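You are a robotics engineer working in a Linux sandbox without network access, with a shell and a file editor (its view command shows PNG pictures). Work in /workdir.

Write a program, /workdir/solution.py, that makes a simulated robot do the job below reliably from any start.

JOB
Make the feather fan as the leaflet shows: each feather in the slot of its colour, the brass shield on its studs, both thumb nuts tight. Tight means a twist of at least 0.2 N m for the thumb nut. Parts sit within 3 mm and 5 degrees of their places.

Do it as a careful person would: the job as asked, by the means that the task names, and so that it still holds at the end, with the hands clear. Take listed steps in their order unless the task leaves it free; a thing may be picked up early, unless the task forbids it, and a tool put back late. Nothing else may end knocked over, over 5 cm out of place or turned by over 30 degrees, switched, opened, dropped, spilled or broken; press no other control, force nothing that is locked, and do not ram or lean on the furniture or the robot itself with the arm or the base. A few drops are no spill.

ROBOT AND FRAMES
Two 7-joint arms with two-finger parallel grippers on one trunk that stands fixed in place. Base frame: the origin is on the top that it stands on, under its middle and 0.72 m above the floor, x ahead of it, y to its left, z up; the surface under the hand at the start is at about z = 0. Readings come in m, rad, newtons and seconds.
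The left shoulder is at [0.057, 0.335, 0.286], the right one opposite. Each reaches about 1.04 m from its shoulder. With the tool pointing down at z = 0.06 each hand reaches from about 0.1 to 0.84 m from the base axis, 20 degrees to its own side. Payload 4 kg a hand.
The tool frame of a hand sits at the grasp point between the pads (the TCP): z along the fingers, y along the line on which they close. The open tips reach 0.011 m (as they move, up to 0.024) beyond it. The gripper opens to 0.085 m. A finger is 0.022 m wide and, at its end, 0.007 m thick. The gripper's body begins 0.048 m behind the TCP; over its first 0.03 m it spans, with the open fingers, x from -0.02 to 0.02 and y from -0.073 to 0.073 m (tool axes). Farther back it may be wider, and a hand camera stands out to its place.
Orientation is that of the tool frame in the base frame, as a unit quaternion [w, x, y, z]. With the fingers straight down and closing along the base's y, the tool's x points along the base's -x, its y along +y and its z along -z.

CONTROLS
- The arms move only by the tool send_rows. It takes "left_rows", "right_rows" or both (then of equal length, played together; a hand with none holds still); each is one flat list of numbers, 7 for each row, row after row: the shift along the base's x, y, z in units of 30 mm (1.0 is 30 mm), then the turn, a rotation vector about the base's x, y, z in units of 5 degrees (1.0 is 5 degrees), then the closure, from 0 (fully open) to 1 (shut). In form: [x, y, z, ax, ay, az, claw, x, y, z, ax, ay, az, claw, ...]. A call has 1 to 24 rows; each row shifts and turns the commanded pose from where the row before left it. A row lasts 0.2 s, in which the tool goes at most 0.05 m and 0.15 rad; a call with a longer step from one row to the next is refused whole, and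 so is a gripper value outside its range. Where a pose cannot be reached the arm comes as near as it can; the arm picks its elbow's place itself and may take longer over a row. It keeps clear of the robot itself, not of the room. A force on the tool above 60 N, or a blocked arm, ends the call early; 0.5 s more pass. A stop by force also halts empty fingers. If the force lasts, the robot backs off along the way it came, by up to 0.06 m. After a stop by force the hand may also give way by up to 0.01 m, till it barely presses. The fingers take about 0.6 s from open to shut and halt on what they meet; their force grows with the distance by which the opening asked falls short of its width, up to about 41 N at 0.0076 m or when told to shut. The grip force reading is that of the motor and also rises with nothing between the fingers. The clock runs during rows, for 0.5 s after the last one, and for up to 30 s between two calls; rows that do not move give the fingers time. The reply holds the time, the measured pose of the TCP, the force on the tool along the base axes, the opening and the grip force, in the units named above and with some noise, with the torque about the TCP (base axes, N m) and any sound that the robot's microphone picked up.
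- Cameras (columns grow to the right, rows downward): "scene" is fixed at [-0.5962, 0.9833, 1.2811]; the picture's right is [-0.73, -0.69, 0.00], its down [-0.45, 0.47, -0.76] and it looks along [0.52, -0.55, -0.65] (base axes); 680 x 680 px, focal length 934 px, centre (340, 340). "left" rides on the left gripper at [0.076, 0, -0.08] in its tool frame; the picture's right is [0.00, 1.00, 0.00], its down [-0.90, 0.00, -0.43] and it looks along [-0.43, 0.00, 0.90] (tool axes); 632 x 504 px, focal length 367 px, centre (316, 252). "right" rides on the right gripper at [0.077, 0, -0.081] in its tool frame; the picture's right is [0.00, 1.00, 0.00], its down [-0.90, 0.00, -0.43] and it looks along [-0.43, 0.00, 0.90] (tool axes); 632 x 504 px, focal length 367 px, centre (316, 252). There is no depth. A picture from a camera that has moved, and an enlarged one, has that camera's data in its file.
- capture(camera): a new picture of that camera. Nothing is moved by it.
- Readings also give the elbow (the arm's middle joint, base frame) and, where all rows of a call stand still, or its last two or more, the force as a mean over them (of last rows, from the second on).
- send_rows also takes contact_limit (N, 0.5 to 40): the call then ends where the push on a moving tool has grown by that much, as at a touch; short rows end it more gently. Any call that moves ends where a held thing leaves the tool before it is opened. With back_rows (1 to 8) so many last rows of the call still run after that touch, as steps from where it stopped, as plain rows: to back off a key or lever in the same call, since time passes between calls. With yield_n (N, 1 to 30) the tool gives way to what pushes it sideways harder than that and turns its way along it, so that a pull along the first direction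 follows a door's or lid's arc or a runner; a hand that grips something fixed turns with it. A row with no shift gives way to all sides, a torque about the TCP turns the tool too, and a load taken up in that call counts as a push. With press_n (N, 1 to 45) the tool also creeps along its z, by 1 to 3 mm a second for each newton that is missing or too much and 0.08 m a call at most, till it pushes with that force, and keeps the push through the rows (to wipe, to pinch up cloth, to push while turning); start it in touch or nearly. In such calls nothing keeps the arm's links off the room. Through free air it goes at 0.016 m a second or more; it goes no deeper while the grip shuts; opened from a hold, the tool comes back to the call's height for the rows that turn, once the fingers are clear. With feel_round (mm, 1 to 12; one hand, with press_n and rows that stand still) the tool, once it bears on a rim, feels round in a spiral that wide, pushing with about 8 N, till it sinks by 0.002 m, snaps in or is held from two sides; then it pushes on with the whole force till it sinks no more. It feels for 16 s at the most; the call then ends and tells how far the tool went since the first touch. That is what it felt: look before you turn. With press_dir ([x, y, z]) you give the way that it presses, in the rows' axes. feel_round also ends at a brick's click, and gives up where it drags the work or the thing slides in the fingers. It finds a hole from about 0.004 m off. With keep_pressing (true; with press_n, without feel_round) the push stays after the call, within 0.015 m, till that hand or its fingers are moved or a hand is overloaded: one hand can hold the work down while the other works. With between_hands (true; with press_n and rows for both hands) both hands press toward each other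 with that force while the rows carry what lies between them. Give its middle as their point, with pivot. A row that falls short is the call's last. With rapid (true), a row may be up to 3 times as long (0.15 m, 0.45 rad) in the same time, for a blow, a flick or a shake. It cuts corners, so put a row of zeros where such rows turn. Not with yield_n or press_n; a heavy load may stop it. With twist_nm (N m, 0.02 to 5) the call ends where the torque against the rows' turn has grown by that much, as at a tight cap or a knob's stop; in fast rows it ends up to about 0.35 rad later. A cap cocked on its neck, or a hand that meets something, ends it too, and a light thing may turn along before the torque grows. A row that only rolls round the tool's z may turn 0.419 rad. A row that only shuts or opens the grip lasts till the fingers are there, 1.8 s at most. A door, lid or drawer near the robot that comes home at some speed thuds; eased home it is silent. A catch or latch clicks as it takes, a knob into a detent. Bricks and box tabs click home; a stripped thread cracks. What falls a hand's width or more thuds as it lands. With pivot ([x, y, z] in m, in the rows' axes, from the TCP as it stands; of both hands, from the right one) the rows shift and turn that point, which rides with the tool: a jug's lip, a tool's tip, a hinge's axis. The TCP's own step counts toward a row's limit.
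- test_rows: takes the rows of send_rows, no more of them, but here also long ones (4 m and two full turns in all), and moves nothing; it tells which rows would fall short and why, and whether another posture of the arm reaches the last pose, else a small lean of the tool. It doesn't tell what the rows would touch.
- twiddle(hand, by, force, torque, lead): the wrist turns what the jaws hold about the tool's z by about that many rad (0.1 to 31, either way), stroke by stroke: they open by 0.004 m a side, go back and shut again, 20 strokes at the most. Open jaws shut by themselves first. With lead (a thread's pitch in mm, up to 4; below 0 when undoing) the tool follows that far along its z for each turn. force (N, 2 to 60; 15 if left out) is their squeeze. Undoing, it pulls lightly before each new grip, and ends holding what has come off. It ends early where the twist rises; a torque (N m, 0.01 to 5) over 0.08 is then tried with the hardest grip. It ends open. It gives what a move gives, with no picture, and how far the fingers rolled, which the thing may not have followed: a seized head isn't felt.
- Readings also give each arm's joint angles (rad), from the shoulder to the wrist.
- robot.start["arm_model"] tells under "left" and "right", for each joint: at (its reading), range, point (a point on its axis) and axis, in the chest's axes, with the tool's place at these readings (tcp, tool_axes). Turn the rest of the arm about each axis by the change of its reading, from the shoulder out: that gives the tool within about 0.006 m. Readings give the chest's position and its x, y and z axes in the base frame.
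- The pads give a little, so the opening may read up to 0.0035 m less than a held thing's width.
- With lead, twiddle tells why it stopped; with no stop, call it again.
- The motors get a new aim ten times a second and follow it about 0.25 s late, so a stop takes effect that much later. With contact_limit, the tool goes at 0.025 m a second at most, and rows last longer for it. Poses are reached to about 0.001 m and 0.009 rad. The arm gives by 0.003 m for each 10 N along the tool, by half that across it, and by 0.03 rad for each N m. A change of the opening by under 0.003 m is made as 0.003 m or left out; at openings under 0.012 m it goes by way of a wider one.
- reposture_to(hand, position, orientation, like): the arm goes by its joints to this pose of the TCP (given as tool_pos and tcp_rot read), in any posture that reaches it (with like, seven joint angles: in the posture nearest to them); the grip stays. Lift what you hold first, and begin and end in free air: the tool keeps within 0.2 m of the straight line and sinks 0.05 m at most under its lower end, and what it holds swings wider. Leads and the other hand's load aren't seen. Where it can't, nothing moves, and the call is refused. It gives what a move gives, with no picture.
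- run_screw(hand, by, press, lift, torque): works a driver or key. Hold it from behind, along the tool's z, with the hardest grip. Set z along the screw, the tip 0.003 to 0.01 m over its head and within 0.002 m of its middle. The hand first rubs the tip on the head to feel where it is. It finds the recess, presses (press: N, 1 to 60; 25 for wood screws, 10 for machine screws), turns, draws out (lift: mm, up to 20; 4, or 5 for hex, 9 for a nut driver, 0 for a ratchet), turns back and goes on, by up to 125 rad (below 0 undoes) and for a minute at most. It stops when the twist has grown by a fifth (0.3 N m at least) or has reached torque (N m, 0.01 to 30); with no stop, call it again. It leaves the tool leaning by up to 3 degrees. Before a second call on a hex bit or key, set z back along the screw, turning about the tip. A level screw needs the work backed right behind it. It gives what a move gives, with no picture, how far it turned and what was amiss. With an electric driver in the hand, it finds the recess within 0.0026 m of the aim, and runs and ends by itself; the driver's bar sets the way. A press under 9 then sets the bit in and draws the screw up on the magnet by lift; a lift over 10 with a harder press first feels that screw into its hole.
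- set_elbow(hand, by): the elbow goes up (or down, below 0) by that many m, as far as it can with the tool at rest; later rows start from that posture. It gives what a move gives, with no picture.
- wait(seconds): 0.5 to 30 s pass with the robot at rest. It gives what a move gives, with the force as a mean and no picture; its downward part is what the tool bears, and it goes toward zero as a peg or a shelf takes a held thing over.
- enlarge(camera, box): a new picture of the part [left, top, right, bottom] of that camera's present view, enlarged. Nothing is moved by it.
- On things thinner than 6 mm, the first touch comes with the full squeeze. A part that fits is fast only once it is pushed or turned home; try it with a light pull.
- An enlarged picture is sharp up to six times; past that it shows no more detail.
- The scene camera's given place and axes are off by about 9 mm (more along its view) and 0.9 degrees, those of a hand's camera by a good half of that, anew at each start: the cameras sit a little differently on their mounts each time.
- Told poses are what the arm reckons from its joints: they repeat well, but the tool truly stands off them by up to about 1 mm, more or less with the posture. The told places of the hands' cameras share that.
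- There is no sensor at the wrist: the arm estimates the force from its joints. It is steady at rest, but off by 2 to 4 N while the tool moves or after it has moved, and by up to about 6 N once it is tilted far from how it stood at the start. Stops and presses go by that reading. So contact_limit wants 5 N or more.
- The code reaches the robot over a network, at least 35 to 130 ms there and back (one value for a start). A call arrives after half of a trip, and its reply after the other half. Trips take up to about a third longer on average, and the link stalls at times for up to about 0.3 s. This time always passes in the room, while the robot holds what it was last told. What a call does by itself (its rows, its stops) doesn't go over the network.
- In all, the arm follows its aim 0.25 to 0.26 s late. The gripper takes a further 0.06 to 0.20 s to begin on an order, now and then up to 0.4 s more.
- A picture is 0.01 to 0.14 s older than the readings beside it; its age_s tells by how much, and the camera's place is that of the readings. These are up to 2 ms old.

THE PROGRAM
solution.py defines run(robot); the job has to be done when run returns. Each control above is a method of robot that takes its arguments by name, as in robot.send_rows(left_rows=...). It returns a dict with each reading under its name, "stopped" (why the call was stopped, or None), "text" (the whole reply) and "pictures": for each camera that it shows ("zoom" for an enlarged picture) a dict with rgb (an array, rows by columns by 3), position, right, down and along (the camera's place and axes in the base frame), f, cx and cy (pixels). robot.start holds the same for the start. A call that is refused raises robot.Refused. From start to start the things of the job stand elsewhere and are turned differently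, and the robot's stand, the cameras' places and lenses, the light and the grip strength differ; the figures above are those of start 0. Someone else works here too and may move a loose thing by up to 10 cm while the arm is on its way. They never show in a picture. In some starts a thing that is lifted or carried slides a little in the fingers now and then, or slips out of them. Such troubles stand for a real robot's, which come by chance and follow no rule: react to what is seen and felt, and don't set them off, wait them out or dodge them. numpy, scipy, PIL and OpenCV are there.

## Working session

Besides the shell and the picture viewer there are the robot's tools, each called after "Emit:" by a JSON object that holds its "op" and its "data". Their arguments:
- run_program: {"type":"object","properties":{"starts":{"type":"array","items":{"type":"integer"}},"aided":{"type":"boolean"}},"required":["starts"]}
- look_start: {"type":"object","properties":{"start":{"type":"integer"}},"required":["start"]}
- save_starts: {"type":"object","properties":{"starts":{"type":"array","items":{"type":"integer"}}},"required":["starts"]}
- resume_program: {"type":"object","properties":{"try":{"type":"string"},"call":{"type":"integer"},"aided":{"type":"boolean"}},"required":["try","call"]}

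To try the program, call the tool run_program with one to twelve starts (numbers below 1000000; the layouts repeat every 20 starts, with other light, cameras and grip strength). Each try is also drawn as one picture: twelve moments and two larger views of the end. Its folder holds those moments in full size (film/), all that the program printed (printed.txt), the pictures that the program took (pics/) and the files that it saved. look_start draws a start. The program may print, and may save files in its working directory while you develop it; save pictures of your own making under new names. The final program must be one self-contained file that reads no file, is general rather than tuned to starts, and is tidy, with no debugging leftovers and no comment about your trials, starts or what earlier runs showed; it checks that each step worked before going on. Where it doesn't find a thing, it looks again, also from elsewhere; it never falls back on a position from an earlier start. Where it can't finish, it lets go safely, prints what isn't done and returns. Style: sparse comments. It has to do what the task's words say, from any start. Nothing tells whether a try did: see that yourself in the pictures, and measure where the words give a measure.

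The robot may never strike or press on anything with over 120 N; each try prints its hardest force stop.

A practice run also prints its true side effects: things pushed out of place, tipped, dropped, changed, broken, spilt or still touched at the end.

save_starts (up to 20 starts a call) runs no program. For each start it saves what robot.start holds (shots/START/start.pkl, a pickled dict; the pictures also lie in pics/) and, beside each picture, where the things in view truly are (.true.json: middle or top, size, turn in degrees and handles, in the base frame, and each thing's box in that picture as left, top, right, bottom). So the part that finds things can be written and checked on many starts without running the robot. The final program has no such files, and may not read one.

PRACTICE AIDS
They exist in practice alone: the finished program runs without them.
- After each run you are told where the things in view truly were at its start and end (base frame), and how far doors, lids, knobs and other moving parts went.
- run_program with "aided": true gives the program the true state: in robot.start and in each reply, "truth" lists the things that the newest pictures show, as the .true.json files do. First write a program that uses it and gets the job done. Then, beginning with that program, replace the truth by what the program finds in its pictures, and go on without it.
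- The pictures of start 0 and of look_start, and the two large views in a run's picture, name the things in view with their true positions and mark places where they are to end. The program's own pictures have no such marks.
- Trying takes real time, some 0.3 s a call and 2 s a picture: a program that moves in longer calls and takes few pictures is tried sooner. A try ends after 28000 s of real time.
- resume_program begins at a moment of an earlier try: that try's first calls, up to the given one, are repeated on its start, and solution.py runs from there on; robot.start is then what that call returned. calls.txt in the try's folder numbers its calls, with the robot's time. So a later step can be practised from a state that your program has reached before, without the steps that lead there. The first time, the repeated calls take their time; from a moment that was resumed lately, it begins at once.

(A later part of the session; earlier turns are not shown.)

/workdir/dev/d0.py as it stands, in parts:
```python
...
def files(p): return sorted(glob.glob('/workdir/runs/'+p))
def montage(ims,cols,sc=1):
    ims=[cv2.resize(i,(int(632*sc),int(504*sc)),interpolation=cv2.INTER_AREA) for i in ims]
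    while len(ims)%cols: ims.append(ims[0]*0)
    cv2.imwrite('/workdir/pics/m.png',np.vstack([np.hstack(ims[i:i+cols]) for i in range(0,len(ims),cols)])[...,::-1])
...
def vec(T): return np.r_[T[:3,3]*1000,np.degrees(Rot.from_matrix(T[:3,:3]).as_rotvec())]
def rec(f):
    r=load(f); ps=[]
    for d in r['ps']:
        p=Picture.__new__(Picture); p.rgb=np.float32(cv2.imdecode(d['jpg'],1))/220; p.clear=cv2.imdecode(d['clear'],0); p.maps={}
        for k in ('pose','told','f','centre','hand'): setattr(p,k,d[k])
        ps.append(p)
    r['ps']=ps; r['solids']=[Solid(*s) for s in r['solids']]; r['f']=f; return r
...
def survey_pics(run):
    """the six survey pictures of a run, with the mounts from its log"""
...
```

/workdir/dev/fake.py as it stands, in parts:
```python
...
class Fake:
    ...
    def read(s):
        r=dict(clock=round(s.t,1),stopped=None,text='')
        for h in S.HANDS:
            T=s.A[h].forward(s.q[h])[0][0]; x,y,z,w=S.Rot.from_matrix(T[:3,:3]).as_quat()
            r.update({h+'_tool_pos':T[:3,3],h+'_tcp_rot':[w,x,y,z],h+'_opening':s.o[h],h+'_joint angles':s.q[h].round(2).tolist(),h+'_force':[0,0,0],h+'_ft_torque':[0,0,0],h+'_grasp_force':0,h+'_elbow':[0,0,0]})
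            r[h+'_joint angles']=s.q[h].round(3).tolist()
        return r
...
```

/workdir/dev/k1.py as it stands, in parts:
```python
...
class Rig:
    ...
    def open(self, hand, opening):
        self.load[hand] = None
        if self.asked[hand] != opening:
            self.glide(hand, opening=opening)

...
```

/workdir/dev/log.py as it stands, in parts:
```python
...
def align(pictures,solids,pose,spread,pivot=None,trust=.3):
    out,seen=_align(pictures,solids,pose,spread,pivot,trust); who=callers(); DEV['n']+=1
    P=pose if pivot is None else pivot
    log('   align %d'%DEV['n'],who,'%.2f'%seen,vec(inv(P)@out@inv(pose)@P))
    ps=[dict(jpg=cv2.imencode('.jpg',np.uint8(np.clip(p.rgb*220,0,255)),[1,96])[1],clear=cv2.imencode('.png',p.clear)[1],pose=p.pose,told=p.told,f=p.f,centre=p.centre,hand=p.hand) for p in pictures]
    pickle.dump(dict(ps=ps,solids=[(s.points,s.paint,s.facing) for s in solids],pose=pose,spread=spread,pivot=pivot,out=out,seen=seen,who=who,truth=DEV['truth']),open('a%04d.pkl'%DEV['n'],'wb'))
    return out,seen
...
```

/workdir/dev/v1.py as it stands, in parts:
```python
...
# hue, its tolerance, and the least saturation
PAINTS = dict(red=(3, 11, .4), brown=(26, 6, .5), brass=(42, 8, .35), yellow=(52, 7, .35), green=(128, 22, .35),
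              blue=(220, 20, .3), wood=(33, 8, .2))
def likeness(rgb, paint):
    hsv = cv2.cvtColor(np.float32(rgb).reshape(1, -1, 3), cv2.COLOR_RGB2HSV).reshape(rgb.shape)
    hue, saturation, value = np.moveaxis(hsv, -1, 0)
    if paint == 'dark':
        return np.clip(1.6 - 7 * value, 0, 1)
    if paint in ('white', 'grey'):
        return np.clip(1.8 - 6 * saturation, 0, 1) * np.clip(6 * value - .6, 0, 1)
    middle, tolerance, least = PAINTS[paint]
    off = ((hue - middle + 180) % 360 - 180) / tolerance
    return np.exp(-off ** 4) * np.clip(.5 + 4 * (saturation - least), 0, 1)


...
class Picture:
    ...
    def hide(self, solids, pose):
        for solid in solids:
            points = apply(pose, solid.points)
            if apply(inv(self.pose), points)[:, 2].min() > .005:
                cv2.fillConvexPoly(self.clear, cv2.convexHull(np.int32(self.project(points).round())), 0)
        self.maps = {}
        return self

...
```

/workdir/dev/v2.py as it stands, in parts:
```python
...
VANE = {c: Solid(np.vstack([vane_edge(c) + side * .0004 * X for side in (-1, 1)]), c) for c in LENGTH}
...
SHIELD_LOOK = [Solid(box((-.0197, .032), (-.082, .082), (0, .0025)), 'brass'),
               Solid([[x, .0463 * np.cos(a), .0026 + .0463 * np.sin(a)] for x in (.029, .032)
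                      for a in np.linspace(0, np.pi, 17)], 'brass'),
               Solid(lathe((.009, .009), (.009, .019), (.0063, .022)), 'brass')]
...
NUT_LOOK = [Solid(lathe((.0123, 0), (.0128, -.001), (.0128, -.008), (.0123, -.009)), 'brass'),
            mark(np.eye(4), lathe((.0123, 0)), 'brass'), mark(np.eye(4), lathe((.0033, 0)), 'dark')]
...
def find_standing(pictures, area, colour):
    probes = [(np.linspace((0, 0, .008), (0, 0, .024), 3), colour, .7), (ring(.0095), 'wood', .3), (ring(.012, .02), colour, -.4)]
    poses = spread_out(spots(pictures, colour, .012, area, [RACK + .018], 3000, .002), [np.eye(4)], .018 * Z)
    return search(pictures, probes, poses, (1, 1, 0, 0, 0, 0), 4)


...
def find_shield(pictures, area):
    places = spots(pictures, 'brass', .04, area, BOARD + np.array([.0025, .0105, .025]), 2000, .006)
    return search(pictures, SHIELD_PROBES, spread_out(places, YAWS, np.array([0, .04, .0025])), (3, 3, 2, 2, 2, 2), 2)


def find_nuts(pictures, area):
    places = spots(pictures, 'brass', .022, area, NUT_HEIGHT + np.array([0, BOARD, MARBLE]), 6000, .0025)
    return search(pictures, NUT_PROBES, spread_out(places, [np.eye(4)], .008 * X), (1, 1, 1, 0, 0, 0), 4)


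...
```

```bash
cd /workdir/dev; cat log.py d0.py dry.py
```

```text
# ======== dev only
import pickle, time, sys, os, traceback
np.set_printoptions(precision=1, suppress=True, linewidth=220)
LOG=open('log.txt','w',buffering=1); T0=time.time(); DEV=dict(n=0,truth=[],job=None,calls=0)
def clock(): return DEV['job'].rig.state['clock'] if DEV['job'] else 0
def log(*a): print('%6.1f'%clock(),*a,file=LOG)
def vec(T): return np.r_[T[:3,3]*1000,np.degrees(Rot.from_matrix(T[:3,:3]).as_rotvec())]
def callers():
    f=sys._getframe(2); out=[]
    while f and len(out)<2:
        if not f.f_code.co_name.startswith(('<','w_')): out.append(f.f_code.co_name)
        f=f.f_back
    return '<'.join(out)
_align=align
def align(pictures,solids,pose,spread,pivot=None,trust=.3):
    out,seen=_align(pictures,solids,pose,spread,pivot,trust); who=callers(); DEV['n']+=1
    P=pose if pivot is None else pivot
    log('   align %d'%DEV['n'],who,'%.2f'%seen,vec(inv(P)@out@inv(pose)@P))
    ps=[dict(jpg=cv2.imencode('.jpg',np.uint8(np.clip(p.rgb*220,0,255)),[1,96])[1],clear=cv2.imencode('.png',p.clear)[1],pose=p.pose,told=p.told,f=p.f,centre=p.centre,hand=p.hand) for p in pictures]
    pickle.dump(dict(ps=ps,solids=[(s.points,s.paint,s.facing) for s in solids],pose=pose,spread=spread,pivot=pivot,out=out,seen=seen,who=who,truth=DEV['truth']),open('a%04d.pkl'%DEV['n'],'wb'))
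    return out,seen
_search=search
def search(pictures,probes,poses,spread,n):
    r=_search(pictures,probes,poses,spread,n); log('   search',callers(),probes[0][1],[('%.2f'%s,*vec(T)[:3].round().astype(int).tolist()) for s,T in r]); return r
class Spy:
    def __init__(s,r): s.r=r; s.start=r.start; s.Refused=r.Refused
    def __getattr__(s,name):
        def w_call(**k):
            DEV['calls']+=1
            try: r=getattr(s.r,name)(**k)
            except s.r.Refused as e:
                log('   REFUSED',name,e,np.round(k.get('like',0),2).tolist(),DEV['job'].rig.joints(k['hand']).round(2).tolist() if 'hand' in k else ''); raise
            if r.get('pictures') and r.get('truth'): DEV['truth']=r['truth']
            if r.get('stopped'):
                h=k.get('hand') or ('left' if 'left_rows' in k else 'right')
                log('   stop',{a:b for a,b in k.items() if a in('contact_limit','twist_nm','feel_round')},r['stopped'][:90],'F',r[h+'_force'],'o',r[h+'_opening'])
            return r
        return w_call
def wrap(cls,name,before=None,after=None):
    f=getattr(cls,name)
    def w_f(self,*a,**k):
        if before: before(self,*a,**k)
        try: r=f(self,*a,**k)
        except Mishap as e:
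            if not getattr(e,'told',0): e.told=1; log('MISHAP',name,e,[self.rig.opening(h) for h in HANDS] if hasattr(self,'rig') else '')
            raise
        if after: after(self,r,*a,**k)
        return r
    setattr(cls,name,w_f)
def where(s): return s.angle if s.colour else (s.pose[:2,3]*1000).round().tolist()
def off_truth(colour,T):
    c=apply(T,[0,0,(LENGTH[colour]-TANG)/2]); ts=[t for t in DEV['truth'] if t['name']==colour+' feather']
    if not ts: return 'unseen'
    t=min(ts,key=lambda t:norm(t['centre']-c)); return 'true-est %s yaw %s tilt %s'%(T[:3,:3].T@(t['centre']-c)*1000,t['yaw'],t['tilt'])
def gr(G): z=G[:3,2]; return int(round(np.degrees(np.arctan2(z[1],z[0])))),int(round(np.degrees(np.arccos(-z[2]))))
wrap(Job,'transfer',lambda j,s,t,h,g:log('##',s.holds,where(s),'->',where(t),h,gr(g),'call',DEV['calls'],'real %d'%(time.time()-T0)))
wrap(Job,'sight_socket',None,lambda j,r,h,c,s:log('   held',off_truth(c,j.held(h)),'o',j.rig.opening(h)))
wrap(Job,'insert',None,lambda j,r,h,c,s:log('   IN u=%.1f'%((inv(r)@j.held(h))[2,3]*1000)))
wrap(Job,'deliver',None,lambda j,r,h,c,s,g:log('   DONE',off_truth(c,s.pose)))
wrap(Job,'survey',None,lambda j,r:log('SURVEY foot',vec(j.foot),[vec(j.cameras.mount[h]) for h in HANDS],[(s.holds,*where(s)) for s in j.holes],vec(j.holes[0].pose),{k:[vec(T) for T in v] for k,v in j.loose.items()}))
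wrap(Job,'examine',None,lambda j,r,c,p:log('   examined',vec(r[0]),off_truth(c,r[0])))
wrap(Job,'seize_feather',None,lambda j,r,h,c,p:log('   seized',h,gr(inv(j.rig.load[h].pose)),j.rig.opening(h),j.rig.state[h+'_grasp_force']))
wrap(Job,'fetch',None,lambda j,r,k,*a:log('   fetched',k.name,r[0],gr(r[1]),j.rig.opening(r[0])))
wrap(Job,'sight_nut',None,lambda j,r,h,a:log('   nut gap %.1f'%(r*1000),[(t['centre'],t['yaw'],t['tilt']) for t in DEV['truth'] if 'nut' in t['name'] and norm(t['centre'][:2]-a[:2,3])<.03]))
wrap(Job,'feel_round',None,lambda j,r,h:log('   felt',vec(j.held(h))))
for nm in 'recover pick_up adopt let_go set_down follow_foot fit_shield start_nut tighten fill'.split():
    wrap(Job,nm,lambda j,*a,nm=nm:log('#',nm,'call',DEV['calls'],'real %d'%(time.time()-T0)))
for nm in 'draw sight_collar go'.split(): wrap(Job,nm)
_route=Rig.route
def w_route(self,hand,goal,world):
    r=_route(self,hand,goal,world)
    if self.load[hand] or r is None:
        qs=None if r is None else np.vstack([self.joints(hand),r])
        log('   route',hand,None if r is None else (len(r),'%.2f m'%sum(norm(np.diff(self.arms[hand].forward(np.linspace(a,b,12))[0][:,:3,3],axis=0),axis=1).sum() for a,b in zip(qs,qs[1:])),'%.1f rad'%np.abs(np.diff(qs,axis=0)).max(1).sum()))
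    return r
Rig.route=w_route
_init=Job.__init__
def w_init(self,robot): _init(self,robot); DEV['job']=self
Job.__init__=w_init
_run=run
def final(robot):
    j=DEV['job']; truth={}
    for cam in ('scene',)+HANDS:
        for t in robot.capture(camera=cam).get('truth') or []: truth[t['name'],tuple(t['centre'])]=t
    DEV['truth']=list(truth.values())
    for s in j.slots: log('END',s.angle,s.colour,off_truth(s.colour,s.pose))
    log('END',[(t['name'],t['centre'],t['yaw'],t['tilt']) for t in truth.values() if 'feather' not in t['name'] or 'leaflet' in t['name']])
def run(robot):
    log(os.getcwd()); robot=Spy(robot)
    try: (globals().get('experiment') or _run)(robot); final(robot)
    except Exception: log(traceback.format_exc()); print(traceback.format_exc()[-400:])
    log('real %d'%(time.time()-T0))
import os; os.environ['OMP_NUM_THREADS']='1';os.environ['OPENBLAS_NUM_THREADS']='1'
import pickle,glob,sys,time
def use(*fs):
    for f in fs: exec(compile(open('/workdir/dev/'+f).read(),f,'exec'),globals())
use('k1.py','w1.py')
np.set_printoptions(precision=3,suppress=True,linewidth=200)
def load(f): return pickle.load(open(f,'rb'))
def files(p): return sorted(glob.glob('/workdir/runs/'+p))
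def montage(ims,cols,sc=1):
    ims=[cv2.resize(i,(int(632*sc),int(504*sc)),interpolation=cv2.INTER_AREA) for i in ims]
    while len(ims)%cols: ims.append(ims[0]*0)
    cv2.imwrite('/workdir/pics/m.png',np.vstack([np.hstack(ims[i:i+cols]) for i in range(0,len(ims),cols)])[...,::-1])
use('v1.py','v2.py')
from functools import cache
@cache
def cast_of(d,h):
    fs=sorted(glob.glob(d+'/shot_*survey_'+h+'.pkl')) or sorted(glob.glob(d+'/shot_*lying*.pkl'))
    return colour_cast(load(fs[0])['pic']['rgb'])
def pic(f,mount=np.eye(4)):
    s=load(f); h=s['cam']; T=s['tool'][h]
    p=Picture(s['pic'],h,mount,cast_of(os.path.dirname(f),h)).hide(fingers(s['opening'][h]),T); p.s=s; p.tool=T; return p
def draw(p,solids,pose,col=(0,255,255),im=None,gain=1.4):
    im=np.clip(p.rgb*255*gain,0,255).astype(np.uint8) if im is None else im
    for u in p.project(p.outline(solids,pose)[0]): cv2.circle(im,tuple((u*16).astype(int)),20,col,-1,cv2.LINE_AA,4)
    return im
def vec(T): return np.r_[T[:3,3]*1000,np.degrees(Rot.from_matrix(T[:3,:3]).as_rotvec())]
def rec(f):
    r=load(f); ps=[]
    for d in r['ps']:
        p=Picture.__new__(Picture); p.rgb=np.float32(cv2.imdecode(d['jpg'],1))/220; p.clear=cv2.imdecode(d['clear'],0); p.maps={}
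        for k in ('pose','told','f','centre','hand'): setattr(p,k,d[k])
        ps.append(p)
    r['ps']=ps; r['solids']=[Solid(*s) for s in r['solids']]; r['f']=f; return r
def show(rs,cols=4,sc=.6,gain=1.1):
    ims=[]
    for r in rs:
        for p in r['ps'][:3]:
            im=np.clip(p.rgb*255*gain*(.55+.45*p.clear[...,None]),0,255).astype(np.uint8)
            im=draw(p,r['solids'],r['out'],im=im); cv2.putText(im,'%s %s %.2f'%(r['f'][20:].replace('.pkl','').replace('tart',''),r['who'][:14],r['seen']),(4,22),0,.7,(255,255,0),2); ims.append(im)
    montage(ims,cols,sc)
def recs(run,*ns): return [rec('/workdir/runs/%s/a%04d.pkl'%(run,n)) for n in ns]
import json
def survey_pics(run):
    """the six survey pictures of a run, with the mounts from its log"""
    import re
    line=[l for l in open('/workdir/runs/%s/log.txt'%run) if 'SURVEY' in l][0]
    ms=[np.array([float(v) for v in a.split(',')]) for a in re.findall(r'array\(\[([^\]]*)\]\)',line)[:2]]
    M={h:nudge(np.r_[m[:3]/1000,np.radians(m[3:])]) for h,m in zip(HANDS,ms)}; ps=[]; cast={}
    for f in [f for f in files(run+'/pics/*.png') if '000_' not in f][:6]:
        d=json.load(open(f[:-3]+'json')); d['rgb']=cv2.imread(f)[...,::-1]; h=f[:-4].split('_')[-1]
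        cast.setdefault(h,colour_cast(d['rgb'])); p=Picture(d,h,M[h],cast[h]); p.hide(fingers(.085),p.told@inv(CAMERA)); ps.append(p)
    return ps
def hsv_at(p,pts):
    i=p.pixels(pts); ok=p.clear[i]>0
    if ok.sum()<len(pts)/2: return None
    return np.median(cv2.cvtColor(p.rgb[i][ok][None],cv2.COLOR_RGB2HSV)[0],0).round(2).tolist()
"""Dry run of the motions with ideal perception."""
import os; os.environ['OMP_NUM_THREADS']='1';os.environ['OPENBLAS_NUM_THREADS']='1'
import sys,time,numpy as np
os.makedirs('/tmp/f',exist_ok=True); os.chdir('/tmp/f')
sys.path[:0]=['/workdir','/workdir/dev']; import solution as S; from fake import Fake
from solution import *
class F2(Fake):
    want=.0117
    def send_rows(s,**k):
        r=Fake.send_rows(s,**k)
        for h in HANDS:
            if h+'_rows' in k: s.o[h]=max(.085*(1-k[h+'_rows'][-1]),s.want if k[h+'_rows'][-1]==1 else 0)
        return s.read()
class P:
    def __init__(s,h): s.hand=h
    def hide(s,*a): return s
def make(n):
    r=F2(n); S.Cameras.take=lambda self,h,*a,**k:P(h); S.align=lambda ps,so,pose,*a:(pose,.6)
    j=Job(Spy(r))
    return r,j
def know(j):
    j.move_foot(shift(.31,.085)); j.loose={SHIELD.name:[shift(.209,-.29,.017)],NUT.name:[shift(.215,y,.022) for y in (.27,.34)]}
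    j.holes=[Socket(shift(x,y,RACK),holds=c) for x,y,c in [(.3,.265,'brown'),(.3,.327,'red'),(.3,.389,'red'),(.38,.295,'brown'),(.38,.357,'green'),(.38,.419,'green'),(.3,-.235,'blue'),(.3,-.297,'yellow'),(.3,-.359,'blue'),(.38,-.265,'yellow'),(.38,-.327,'white')]]
    j.surveyed=True
if __name__=='__main__':
    r,j=make(int(sys.argv[1])); t=time.time()
    print([len(j.look_over(*o)) for o in OVERVIEWS],r.t)
    top=np.array([.337,.085,.075])
    for h in HANDS: print(h,[len(list(j.views(h,[(top,*v,.27)],.2))) for v in ((0,-22),(0,12),(-50,0),(50,0),(-90,0),(90,0))],r.t)
    know(j)
    for row in j.rows: j.fill(row); print(r.t,time.time()-t)
    r.want=.018; j.fit_shield(); r.want=.0254; j.sight_nut=lambda *a:0.
    for n in (0,1): j.start_nut(n); j.tighten()
    j.withdraw(); print(r.t,time.time()-t)
```

```bash
cd /workdir; ls runs | tail -30; ls runs/018_start1 | head -80; ls runs/018_start1/pics | head -60; cat runs/018_start1/log.txt | cut -c1-260 | head -90
```

```text
015_start1
015_start4
015_start5
015_start6
016_start1
016_start10
016_start11
016_start12
016_start13
016_start14
016_start15
016_start4
016_start5
016_start7
016_start8
016_start9
017_start1
017_start10
017_start11
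017_start12
017_start14
017_start4
017_start5
017_start7
017_start8
017_start9
018_start1
018_start4
018_start5
018_start8
a0001.pkl
a0002.pkl
a0003.pkl
a0004.pkl
a0005.pkl
a0006.pkl
a0007.pkl
a0008.pkl
a0009.pkl
a0010.pkl
a0011.pkl
a0012.pkl
a0013.pkl
a0014.pkl
a0015.pkl
a0016.pkl
a0017.pkl
a0018.pkl
a0019.pkl
a0020.pkl
a0021.pkl
a0022.pkl
a0023.pkl
a0024.pkl
a0025.pkl
a0026.pkl
a0027.pkl
a0028.pkl
calls.txt
film
film.png
log.txt
pics
printed.txt
solution.py
000_left.json
000_left.png
000_right.json
000_right.png
000_scene.json
000_scene.png
004_right.json
004_right.png
007_right.json
007_right.png
009_right.json
009_right.png
014_left.json
014_left.png
016_left.json
016_left.png
019_left.json
019_left.png
021_zoom.json
021_zoom.png
024_zoom.json
024_zoom.png
028_zoom.json
028_zoom.png
032_zoom.json
032_zoom.png
037_zoom.json
037_zoom.png
040_zoom.json
040_zoom.png
043_zoom.json
043_zoom.png
047_zoom.json
047_zoom.png
050_right.json
050_right.png
052_right.json
052_right.png
055_right.json
055_right.png
060_left.json
060_left.png
062_left.json
062_left.png
065_left.json
065_left.png
071_zoom.json
071_zoom.png
087_zoom.json
087_zoom.png
092_left.json
092_left.png
094_left.json
094_left.png
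099_left.json
099_left.png
101_zoom.json
101_zoom.png
105_zoom.json
105_zoom.png
   0.0 /workdir/runs/018_start1
  49.6    search find_foot<sight_dots green [('0.20', 283, -350, 3)]
  49.6    search find_foot<sight_dots green [('0.79', 304, 81, -3)]
  49.6    align 1 sight_dots<survey 0.43 [ 0.3 -0.  -0.1 -0.2  0.1 -0.1]
  49.6    search find_foot<sight_dots green [('0.41', 545, -284, -2)]
  49.6    align 2 sight_dots<survey 0.17 [0.3 0.6 5.1 0.  0.  0. ]
  49.6    search find_foot<sight_dots green [('0.85', 310, 85, 2)]
  49.6    align 3 sight_dots<survey 0.43 [ 0.   0.   1.1  0.1  0.  -0.1]
  49.6    search find_foot<sight_dots green [('0.28', 416, 392, -3)]
  49.6    search find_foot<sight_dots green [('0.63', 311, 84, -1)]
  49.6    align 4 sight_dots<survey 0.36 [-0.   0.2  0.4 -0.1 -0.2 -0.1]
  54.5    search find_foot<sight_dots green [('0.94', 310, 86, 6)]
  54.5    align 5 sight_dots<survey 0.52 [-0.9 -0.1 -2.1  0.2 -0.  -0. ]
  57.4    search find_foot<sight_dots green [('0.98', 311, 86, 0)]
  57.4    align 6 sight_dots<survey 0.55 [-2.2 -0.3  2.2  0.1 -0.8  0.2]
  62.6    search find_foot<sight_dots green [('0.98', 311, 86, 0)]
  62.6    align 7 sight_dots<survey 0.54 [-1.4  0.7  1.7 -0.2 -0.3  1.1]
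  68.0    search find_foot<sight_dots green [('0.98', 310, 86, -1)]
  68.0    align 8 sight_dots<survey 0.53 [-1.4 -1.9  3.3  0.4 -0.2  0.3]
  83.5    search find_foot<sight_dots green [('0.94', 305, 82, -2)]
  83.5    align 9 sight_dots<survey 0.53 [-1.2 -0.1 -2.1 -0.   0.   0.1]
  87.3    search find_foot<sight_dots green [('0.97', 306, 83, -5)]
  87.3    align 10 sight_dots<survey 0.60 [ 1.3  0.1 -1.1 -0.1 -0.1  0.5]
  89.8    search find_foot<sight_dots green [('0.98', 305, 88, -4)]
  89.8    align 11 sight_dots<survey 0.57 [ 0.8 -1.4 -1.8  0.3 -0.1  0.4]
  95.5    search find_foot<sight_dots green [('0.98', 308, 79, -4)]
  95.5    align 12 sight_dots<survey 0.57 [ 1.6  0.8 -2.  -0.4 -0.1  0.4]
  95.5    search find_standing<survey red [('0.89', 299, 327, 32), ('0.86', 300, 391, 32), ('0.41', 375, 436, 32), ('0.39', 375, 338, 32)]
  95.5    search find_standing<survey green [('0.70', 376, 418, 32), ('0.56', 380, 359, 32), ('0.50', 398, 408, 32), ('0.48', 478, 415, 32)]
  95.5    search find_standing<survey brown [('0.89', 377, 296, 32), ('0.89', 298, 266, 32), ('0.52', 469, 293, 32), ('0.52', 390, 277, 32)]
  95.5    search find_standing<survey yellow [('0.85', 299, -298, 32), ('0.76', 377, -265, 32), ('0.42', 395, -295, 32), ('0.41', 206, -284, 32)]
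  95.5    search find_standing<survey blue [('0.88', 302, -358, 32), ('0.87', 299, -236, 32), ('0.53', 545, 447, 32), ('0.47', 496, 375, 32)]
  95.5    search find_standing<survey white [('0.83', 380, -330, 32), ('0.59', 394, 437, 32), ('0.50', 541, -104, 32), ('0.50', 453, 304, 32)]
  95.5    search find_shield<seek brass [('0.59', 209, -290, 21), ('0.50', 222, -290, 6)]
  95.5    search find_nuts<seek brass [('0.64', 214, 271, 23), ('0.62', 214, 341, 22), ('0.53', 541, -417, 46), ('0.51', 527, -288, 44)]
  95.5 SURVEY foot [311.3  84.5   0.    0.    0.   -0.1] [array([ 0.9,  1. ,  2.7,  0.3, -0.2,  0.2]), array([ 2. ,  6.8, -3.5, -0.1,  0.1, -0.1])] [('red', 299.0, 327.0), ('red', 300.0, 391.0), ('green', 376.0, 418.0), ('brown', 377.0, 296.0), ('brown', 298.0
  95.5 # fill call 35 real 113
  95.5 # recover call 35 real 113
 111.8    search find_standing<recover green [('0.20', 357, 73, 32), ('0.16', 477, -447, 32), ('0.16', 513, -8, 32), ('0.16', 479, -94, 32)]
 111.8    search find_feather<recover green [('0.32', 477, -436, 69), ('0.31', 518, -100, 43), ('0.30', 520, -101, 42), ('0.30', 490, -438, 44)]
 142.3    search find_standing<recover green [('0.85', 380, 359, 32), ('0.50', 396, 354, 32), ('0.47', 479, 416, 32), ('0.46', 428, 434, 32)]
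 142.3    search find_feather<recover green [('0.61', 458, 288, -5), ('0.60', 388, 348, 91), ('0.59', 616, 459, 10), ('0.58', 489, 423, 8)]
 142.3 # adopt call 48 real 162
 142.3 ## red [300.0, 391.0] -> -40 left (-75, 42) call 48 real 170
 165.4    align 13 sight_collar<transfer 0.35 [ 0.3 -1.3 -0.4  0.   0.  -0. ]
 169.1    seized left (-75, 42) 0.0116 43.4
 172.3    route left (3, '0.93 m', '2.3 rad')
 180.1    REFUSED reposture_to it found no way there; nothing moved [0.29, 0.53, -0.92, 1.88, -2.43, -0.96, -0.18] [-0.61, 0.41, -0.69, 2.13, -1.22, 0.53, -0.41]
 180.1    REFUSED reposture_to it found no way there; nothing moved [-0.16, 0.47, -0.81, 2.0, -1.83, -0.21, -0.29] [-0.61, 0.41, -0.69, 2.13, -1.22, 0.53, -0.41]
 182.1    stop {} stopped (left hand): the held thing left the tool; the commanded pose is now the measured  F [1.3, -0.8, -1.0] o 0.0
 182.9 MISHAP go the part slipped in the left hand [0.0, 0.0851]
 182.9 # let_go call 62 real 220
 183.9 # follow_foot call 63 real 221
 196.6    search find_foot<sight_dots green [('0.95', 312, 85, -1)]
 196.6    align 14 sight_dots<follow_foot 0.55 [-0.  -0.   0.3  0.1 -0.2 -0.4]
 196.6 # fill call 66 real 234
 196.6 # recover call 66 real 234
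 204.3 MISHAP go the left arm finds no way to [0.6 0.  0.3] [0.016, 0.0851]
 231.9    search find_standing<recover red [('0.45', 594, 49, 32), ('0.43', 582, 39, 32), ('0.41', 649, 80, 32), ('0.41', 607, 38, 32)]
 231.9    search find_feather<recover red [('1.13', 696, 92, 18), ('1.12', 699, 92, 13), ('1.11', 686, 97, 31), ('1.09', 699, 90, 13)]
 231.9 MISHAP go the left arm finds no way to [0.7 0.1 0.2] [0.016, 0.0851]
 247.1    search examine<recover red [('1.13', 701, 87, 11)]
 247.1    align 15 examine<recover 0.57 [ 3.3  0.2 -1.  -0.5  0.   1.6]
 247.1    align 16 examine<recover 0.57 [ 0.1  0.  -0.   0.  -0.1 -0.2]
 247.1    examined [ 701.9   88.     8.1  109.7   30.9 -102.1] true-est [-0.3 -0.8  1.2] yaw 125.0 tilt 92
 247.1 # pick_up call 82 real 287
 247.1 MISHAP pick_up the red feather lies out of reach [0.016, 0.0851]
 247.1 # let_go call 82 real 288
 248.6 # follow_foot call 83 real 289
 270.8    search find_foot<sight_dots green [('0.95', 312, 85, -1)]
 270.8    align 17 sight_dots<follow_foot 0.54 [-0.2 -0.1  0.1 -0.  -0.1  0.1]
 270.8 # fill call 88 real 312
 270.8 # recover call 88 real 312
 278.4 MISHAP go the left arm finds no way to [ 0.6 -0.   0.3] [0.022, 0.0851]
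 308.6    search find_standing<recover red [('0.51', 605, 31, 32), ('0.45', 608, 57, 32), ('0.45', 577, 30, 32), ('0.44', 588, 41, 32)]
 308.6    search find_feather<recover red [('1.12', 700, 88, 10), ('1.12', 688, 95, 29), ('1.08', 704, 86, 5), ('1.00', 694, 88, 11)]
 308.6 MISHAP go the left arm finds no way to [0.7 0.1 0.2] [0.022, 0.0851]
 323.7    search examine<recover red [('1.20', 701, 86, 8)]
 323.7    align 18 examine<recover 0.56 [ 1.5 -1.  -1.5 -0.9  1.6  0.6]
 323.7    align 19 examine<recover 0.56 [ 0.1  0.  -0.  -0.   0.1  0.4]
 323.7    examined [ 701.9   87.9    7.3  109.6   30.2 -101.7] true-est [-1.1 -0.7  1.2] yaw 125.0 tilt 92
 323.7 # pick_up call 104 real 370
 323.7 MISHAP pick_up the red feather lies out of reach [0.022, 0.0851]
 323.7 # let_go call 104 real 370
 325.3 # follow_foot call 105 real 372
 348.4    search find_foot<sight_dots green [('0.95', 314, 85, -3)]
 348.4    align 20 sight_dots<follow_foot 0.53 [-0.7 -0.1  1.  -0.  -0.3  0.1]
 348.4 # fill call 111 real 396
 348.4 # recover call 111 real 396
 356.1 MISHAP go the left arm finds no way to [ 0.6 -0.   0.3] [0.0279, 0.0851]
```

```bash
cd /workdir/dev; cat > c12.py <<'E'
exec(open('d0.py').read())
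ims=[]
for run in ('018_start1','018_start8'):
    for p in survey_pics(run): ims.append(np.clip(p.rgb*255,0,255).astype(np.uint8))
montage(ims,3,.75)
E
python c12.py
```

```text
(no output)
```

View /workdir/pics/m.png

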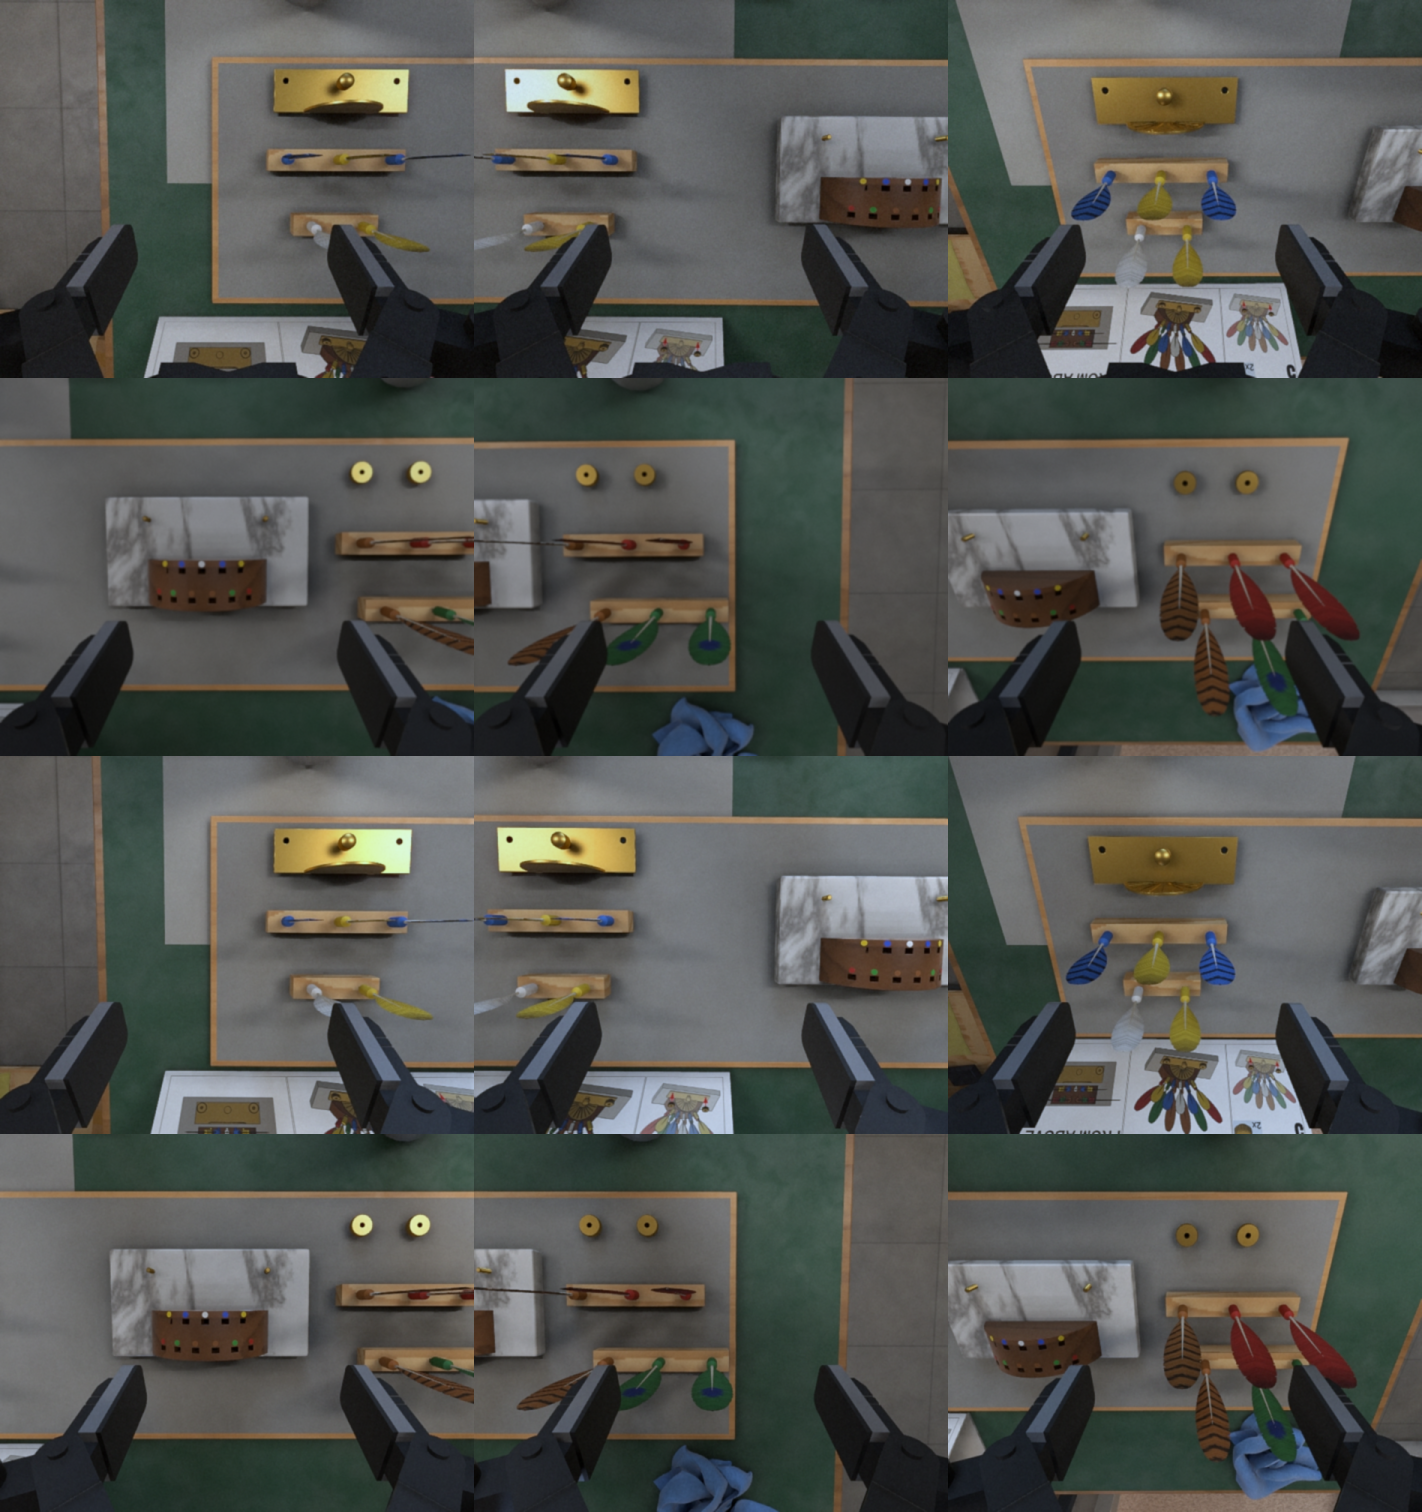

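View /workdir/start0/pics/000_scene.png

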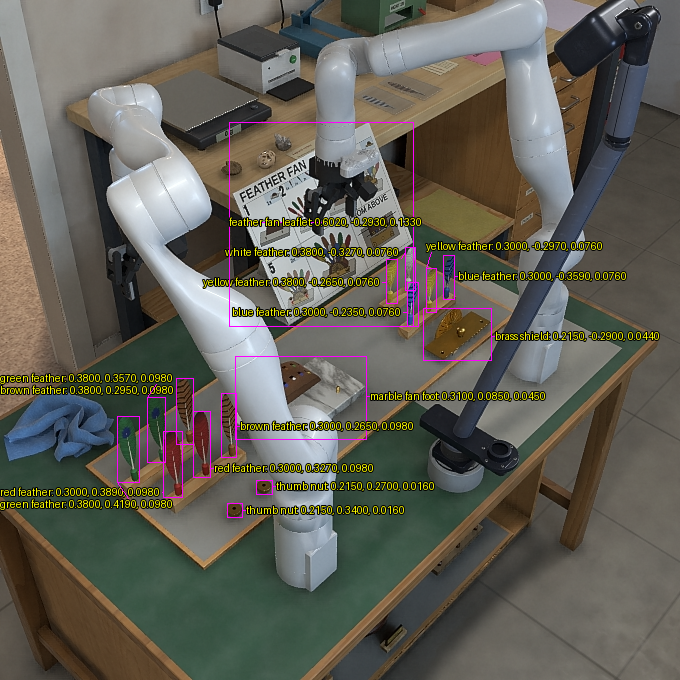

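```bash
cd /workdir/dev; python - <<'E'
import re
s=open('v1.py').read()
s=s.replace("green=(128, 22, .35),","green=(128, 22, .3),")
s=s.replace("""    return np.exp(-off ** 4) * np.clip(.5 + 4 * (saturation - least), 0, 1)
""","""    like = np.exp(-off ** 4) * np.clip(.5 + 4 * (saturation - least), 0, 1)
    if paint == 'brass':
        glare = np.clip(6 * value - 3.4, 0, 1) * np.clip(3 * value - 2.3 + 8 * (rgb[..., 1] - rgb[..., 2]), 0, 1)
        return np.maximum(like, glare)
    return like
""")
open('v1.py','w').write(s)
s=open('log.py').read()
s=s.replace("t['yaw']","t.get('yaw')").replace("t['tilt']","t.get('tilt')")
open('log.py','w').write(s)
E
cat > c12.py <<'E'
exec(open('d0.py').read())
W=np.array([[.1, -.55], [.55, .55]])
f=lambda r:[('%.2f'%s,*vec(T)[:3].round().astype(int).tolist()) for s,T in r]
for run in ('018_start1','018_start4','018_start5','018_start8'):
    ps=survey_pics(run); print(run)
    for c,n in (('red',2),('green',2),('brown',2),('yellow',2),('blue',2),('white',1)):
        r=find_standing(ps,W,c); print('  ',c,f(r))
        for s,T in r[:n]:
            for p in ps: p.hide([VANE[c]],T)
    r=find_shield(ps,W); print('   shield',f(r),[(round(a[1],2),vec(a[0]).round(1).tolist()) for a in [align(ps,SHIELD_LOOK,T,(2,2,2,1,1,1)) for s,T in r[:1]]])
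    r=find_nuts(ps,W); print('   nuts',f(r),[(round(a[1],2),vec(a[0])[:3].round(1).tolist()) for a in [align(ps,NUT_LOOK,T,(2,2,2,1,1,1)) for s,T in r[:3]]])
    for g in files(run+'/a*.pkl'):
        r=rec(g)
        if r['who'].startswith('sight_collar'): print('   ',r['solids'][0].paint,round(r['seen'],2),round(align(r['ps'],r['solids'],r['pose'],r['spread'])[1],2),end='')
    print()
E
python c12.py
```

```text
018_start1
   red [('0.89', 300, 327, 32), ('0.86', 299, 390, 32), ('0.41', 376, 438, 32), ('0.39', 374, 338, 32)]
   green [('0.86', 379, 359, 32), ('0.81', 377, 418, 32), ('0.53', 478, 415, 32), ('0.50', 397, 409, 32)]
   brown [('0.91', 297, 263, 32), ('0.89', 376, 296, 32), ('0.51', 388, 278, 32), ('0.50', 468, 290, 32)]
   yellow [('0.85', 299, -298, 32), ('0.78', 376, -264, 32), ('0.41', 393, -307, 32), ('0.41', 206, -284, 32)]
   blue [('0.87', 299, -235, 32), ('0.87', 302, -358, 32), ('0.49', 536, 445, 32), ('0.44', 494, 376, 32)]
   white [('0.83', 379, -329, 32), ('0.59', 393, 436, 32), ('0.54', 521, -109, 32), ('0.52', 400, 396, 32)]
   shield [('0.84', 210, -290, 21), ('0.66', 222, -287, 17)] [(np.float32(0.52), [209.7, -290.0, 17.8, -0.0, -2.2, -0.0])]
   nuts [('0.86', 215, 271, 24), ('0.85', 214, 341, 23), ('0.63', 203, -221, 22), ('0.50', 203, -359, 20)] [(np.float32(0.47), [214.5, 271.1, 23.4]), (np.float32(0.44), [214.4, 341.0, 23.7]), (np.float32(0.22), [202.7, -221.1, 22.4])]
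    red 0.35 0.31
018_start4
   red [('0.86', 298, 390, 32), ('0.85', 301, 325, 32), ('0.39', 376, 436, 32), ('0.39', 375, 337, 32)]
   green [('0.87', 377, 417, 32), ('0.87', 379, 357, 32), ('0.50', 478, 415, 32), ('0.47', 398, 409, 32)]
   brown [('0.94', 298, 263, 32), ('0.87', 377, 296, 32), ('0.61', 401, 247, 32), ('0.60', 394, 275, 32)]
   yellow [('0.82', 377, -264, 32), ('0.79', 299, -298, 32), ('0.41', 205, -287, 32), ('0.39', 232, -269, 32)]
   blue [('0.88', 298, -234, 32), ('0.87', 301, -359, 32), ('0.57', 540, 450, 32), ('0.46', 484, 385, 32)]
   white [('0.87', 380, -328, 32), ('0.58', 393, 435, 32), ('0.54', 388, 405, 32), ('0.53', 483, -116, 32)]
   shield [('0.88', 209, -291, 18), ('0.71', 221, -290, 16)] [(np.float32(0.51), [209.0, -290.9, 18.3, 0.1, 1.1, 0.3])]
   nuts [('0.92', 215, 269, 23), ('0.92', 215, 339, 23), ('0.60', 202, -360, 23), ('0.60', 203, -222, 23)] [(np.float32(0.51), [214.8, 269.1, 23.1]), (np.float32(0.49), [214.7, 339.2, 22.7]), (np.float32(0.23), [202.3, -360.5, 21.9])]
    red 0.46 0.42    red 0.5 0.5    green 0.26 0.28    green 0.29 0.31    green 0.27 0.29    green 0.27 0.29    green 0.28 0.3    green 0.27 0.28
018_start5
   red [('0.85', 301, 392, 32), ('0.84', 302, 327, 32), ('0.39', 380, 436, 32), ('0.39', 376, 336, 32)]
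   green [('0.86', 380, 358, 32), ('0.78', 379, 417, 32), ('0.47', 399, 409, 32), ('0.46', 400, 432, 32)]
   brown [('0.90', 300, 262, 32), ('0.85', 378, 298, 32), ('0.47', 299, 355, 32), ('0.42', 471, 291, 32)]
   yellow [('0.91', 377, -265, 32), ('0.88', 299, -295, 32), ('0.44', 391, -300, 32), ('0.40', 204, -287, 32)]
   blue [('0.88', 300, -358, 32), ('0.87', 300, -234, 32), ('0.46', 540, 440, 32), ('0.42', 498, 374, 32)]
   white [('0.88', 379, -329, 32), ('0.55', 537, -309, 32), ('0.55', 396, 436, 32), ('0.50', 483, -195, 32)]
   shield [('0.85', 210, -289, 18), ('0.81', 395, 354, 15)] [(np.float32(0.49), [209.9, -289.4, 18.0, 0.1, -3.8, -0.2])]
   nuts [('0.85', 216, 270, 23), ('0.82', 216, 340, 21), ('0.57', 299, 301, 42), ('0.57', 378, 320, 41)] [(np.float32(0.49), [216.1, 269.9, 22.5]), (np.float32(0.47), [216.0, 340.1, 22.1]), (np.float32(0.18), [300.8, 300.3, 42.0])]
    red 0.48 0.49    red 0.54 0.53    green 0.27 0.29    green 0.28 0.3    green 0.28 0.3    green 0.28 0.3    green 0.29 0.3    green 0.27 0.29
018_start8
   red [('0.89', 300, 325, 32), ('0.87', 299, 388, 32), ('0.46', 297, 372, 32), ('0.38', 374, 340, 32)]
   green [('0.87', 379, 358, 32), ('0.69', 378, 420, 32), ('0.49', 478, 419, 32), ('0.48', 397, 411, 32)]
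   brown [('0.85', 375, 296, 32), ('0.85', 300, 264, 32), ('0.50', 296, 307, 32), ('0.45', 368, 137, 32)]
   yellow [('0.89', 378, -265, 32), ('0.81', 300, -297, 32), ('0.50', 393, -301, 32), ('0.48', 390, -282, 32)]
   blue [('0.90', 298, -358, 32), ('0.87', 301, -234, 32), ('0.53', 502, 441, 32), ('0.49', 550, 460, 32)]
   white [('0.87', 377, -328, 32), ('0.55', 483, -132, 32), ('0.53', 535, -310, 32), ('0.51', 482, -149, 32)]
   shield [('0.94', 209, -289, 20), ('0.72', 200, -290, 17)] [(np.float32(0.51), [208.8, -289.4, 19.7, -0.1, -3.2, -0.3])]
   nuts [('0.90', 216, 270, 22), ('0.89', 215, 339, 23), ('0.62', 202, -358, 23), ('0.59', 203, -220, 24)] [(np.float32(0.43), [215.1, 269.4, 22.7]), (np.float32(0.44), [214.7, 339.3, 23.2]), (np.float32(0.21), [201.2, -358.8, 23.2])]
    red 0.48 0.48    red 0.53 0.51    green 0.25 0.27    green 0.28 0.29    green 0.27 0.28    green 0.27 0.28    green 0.27 0.27    green 0.28 0.29
```

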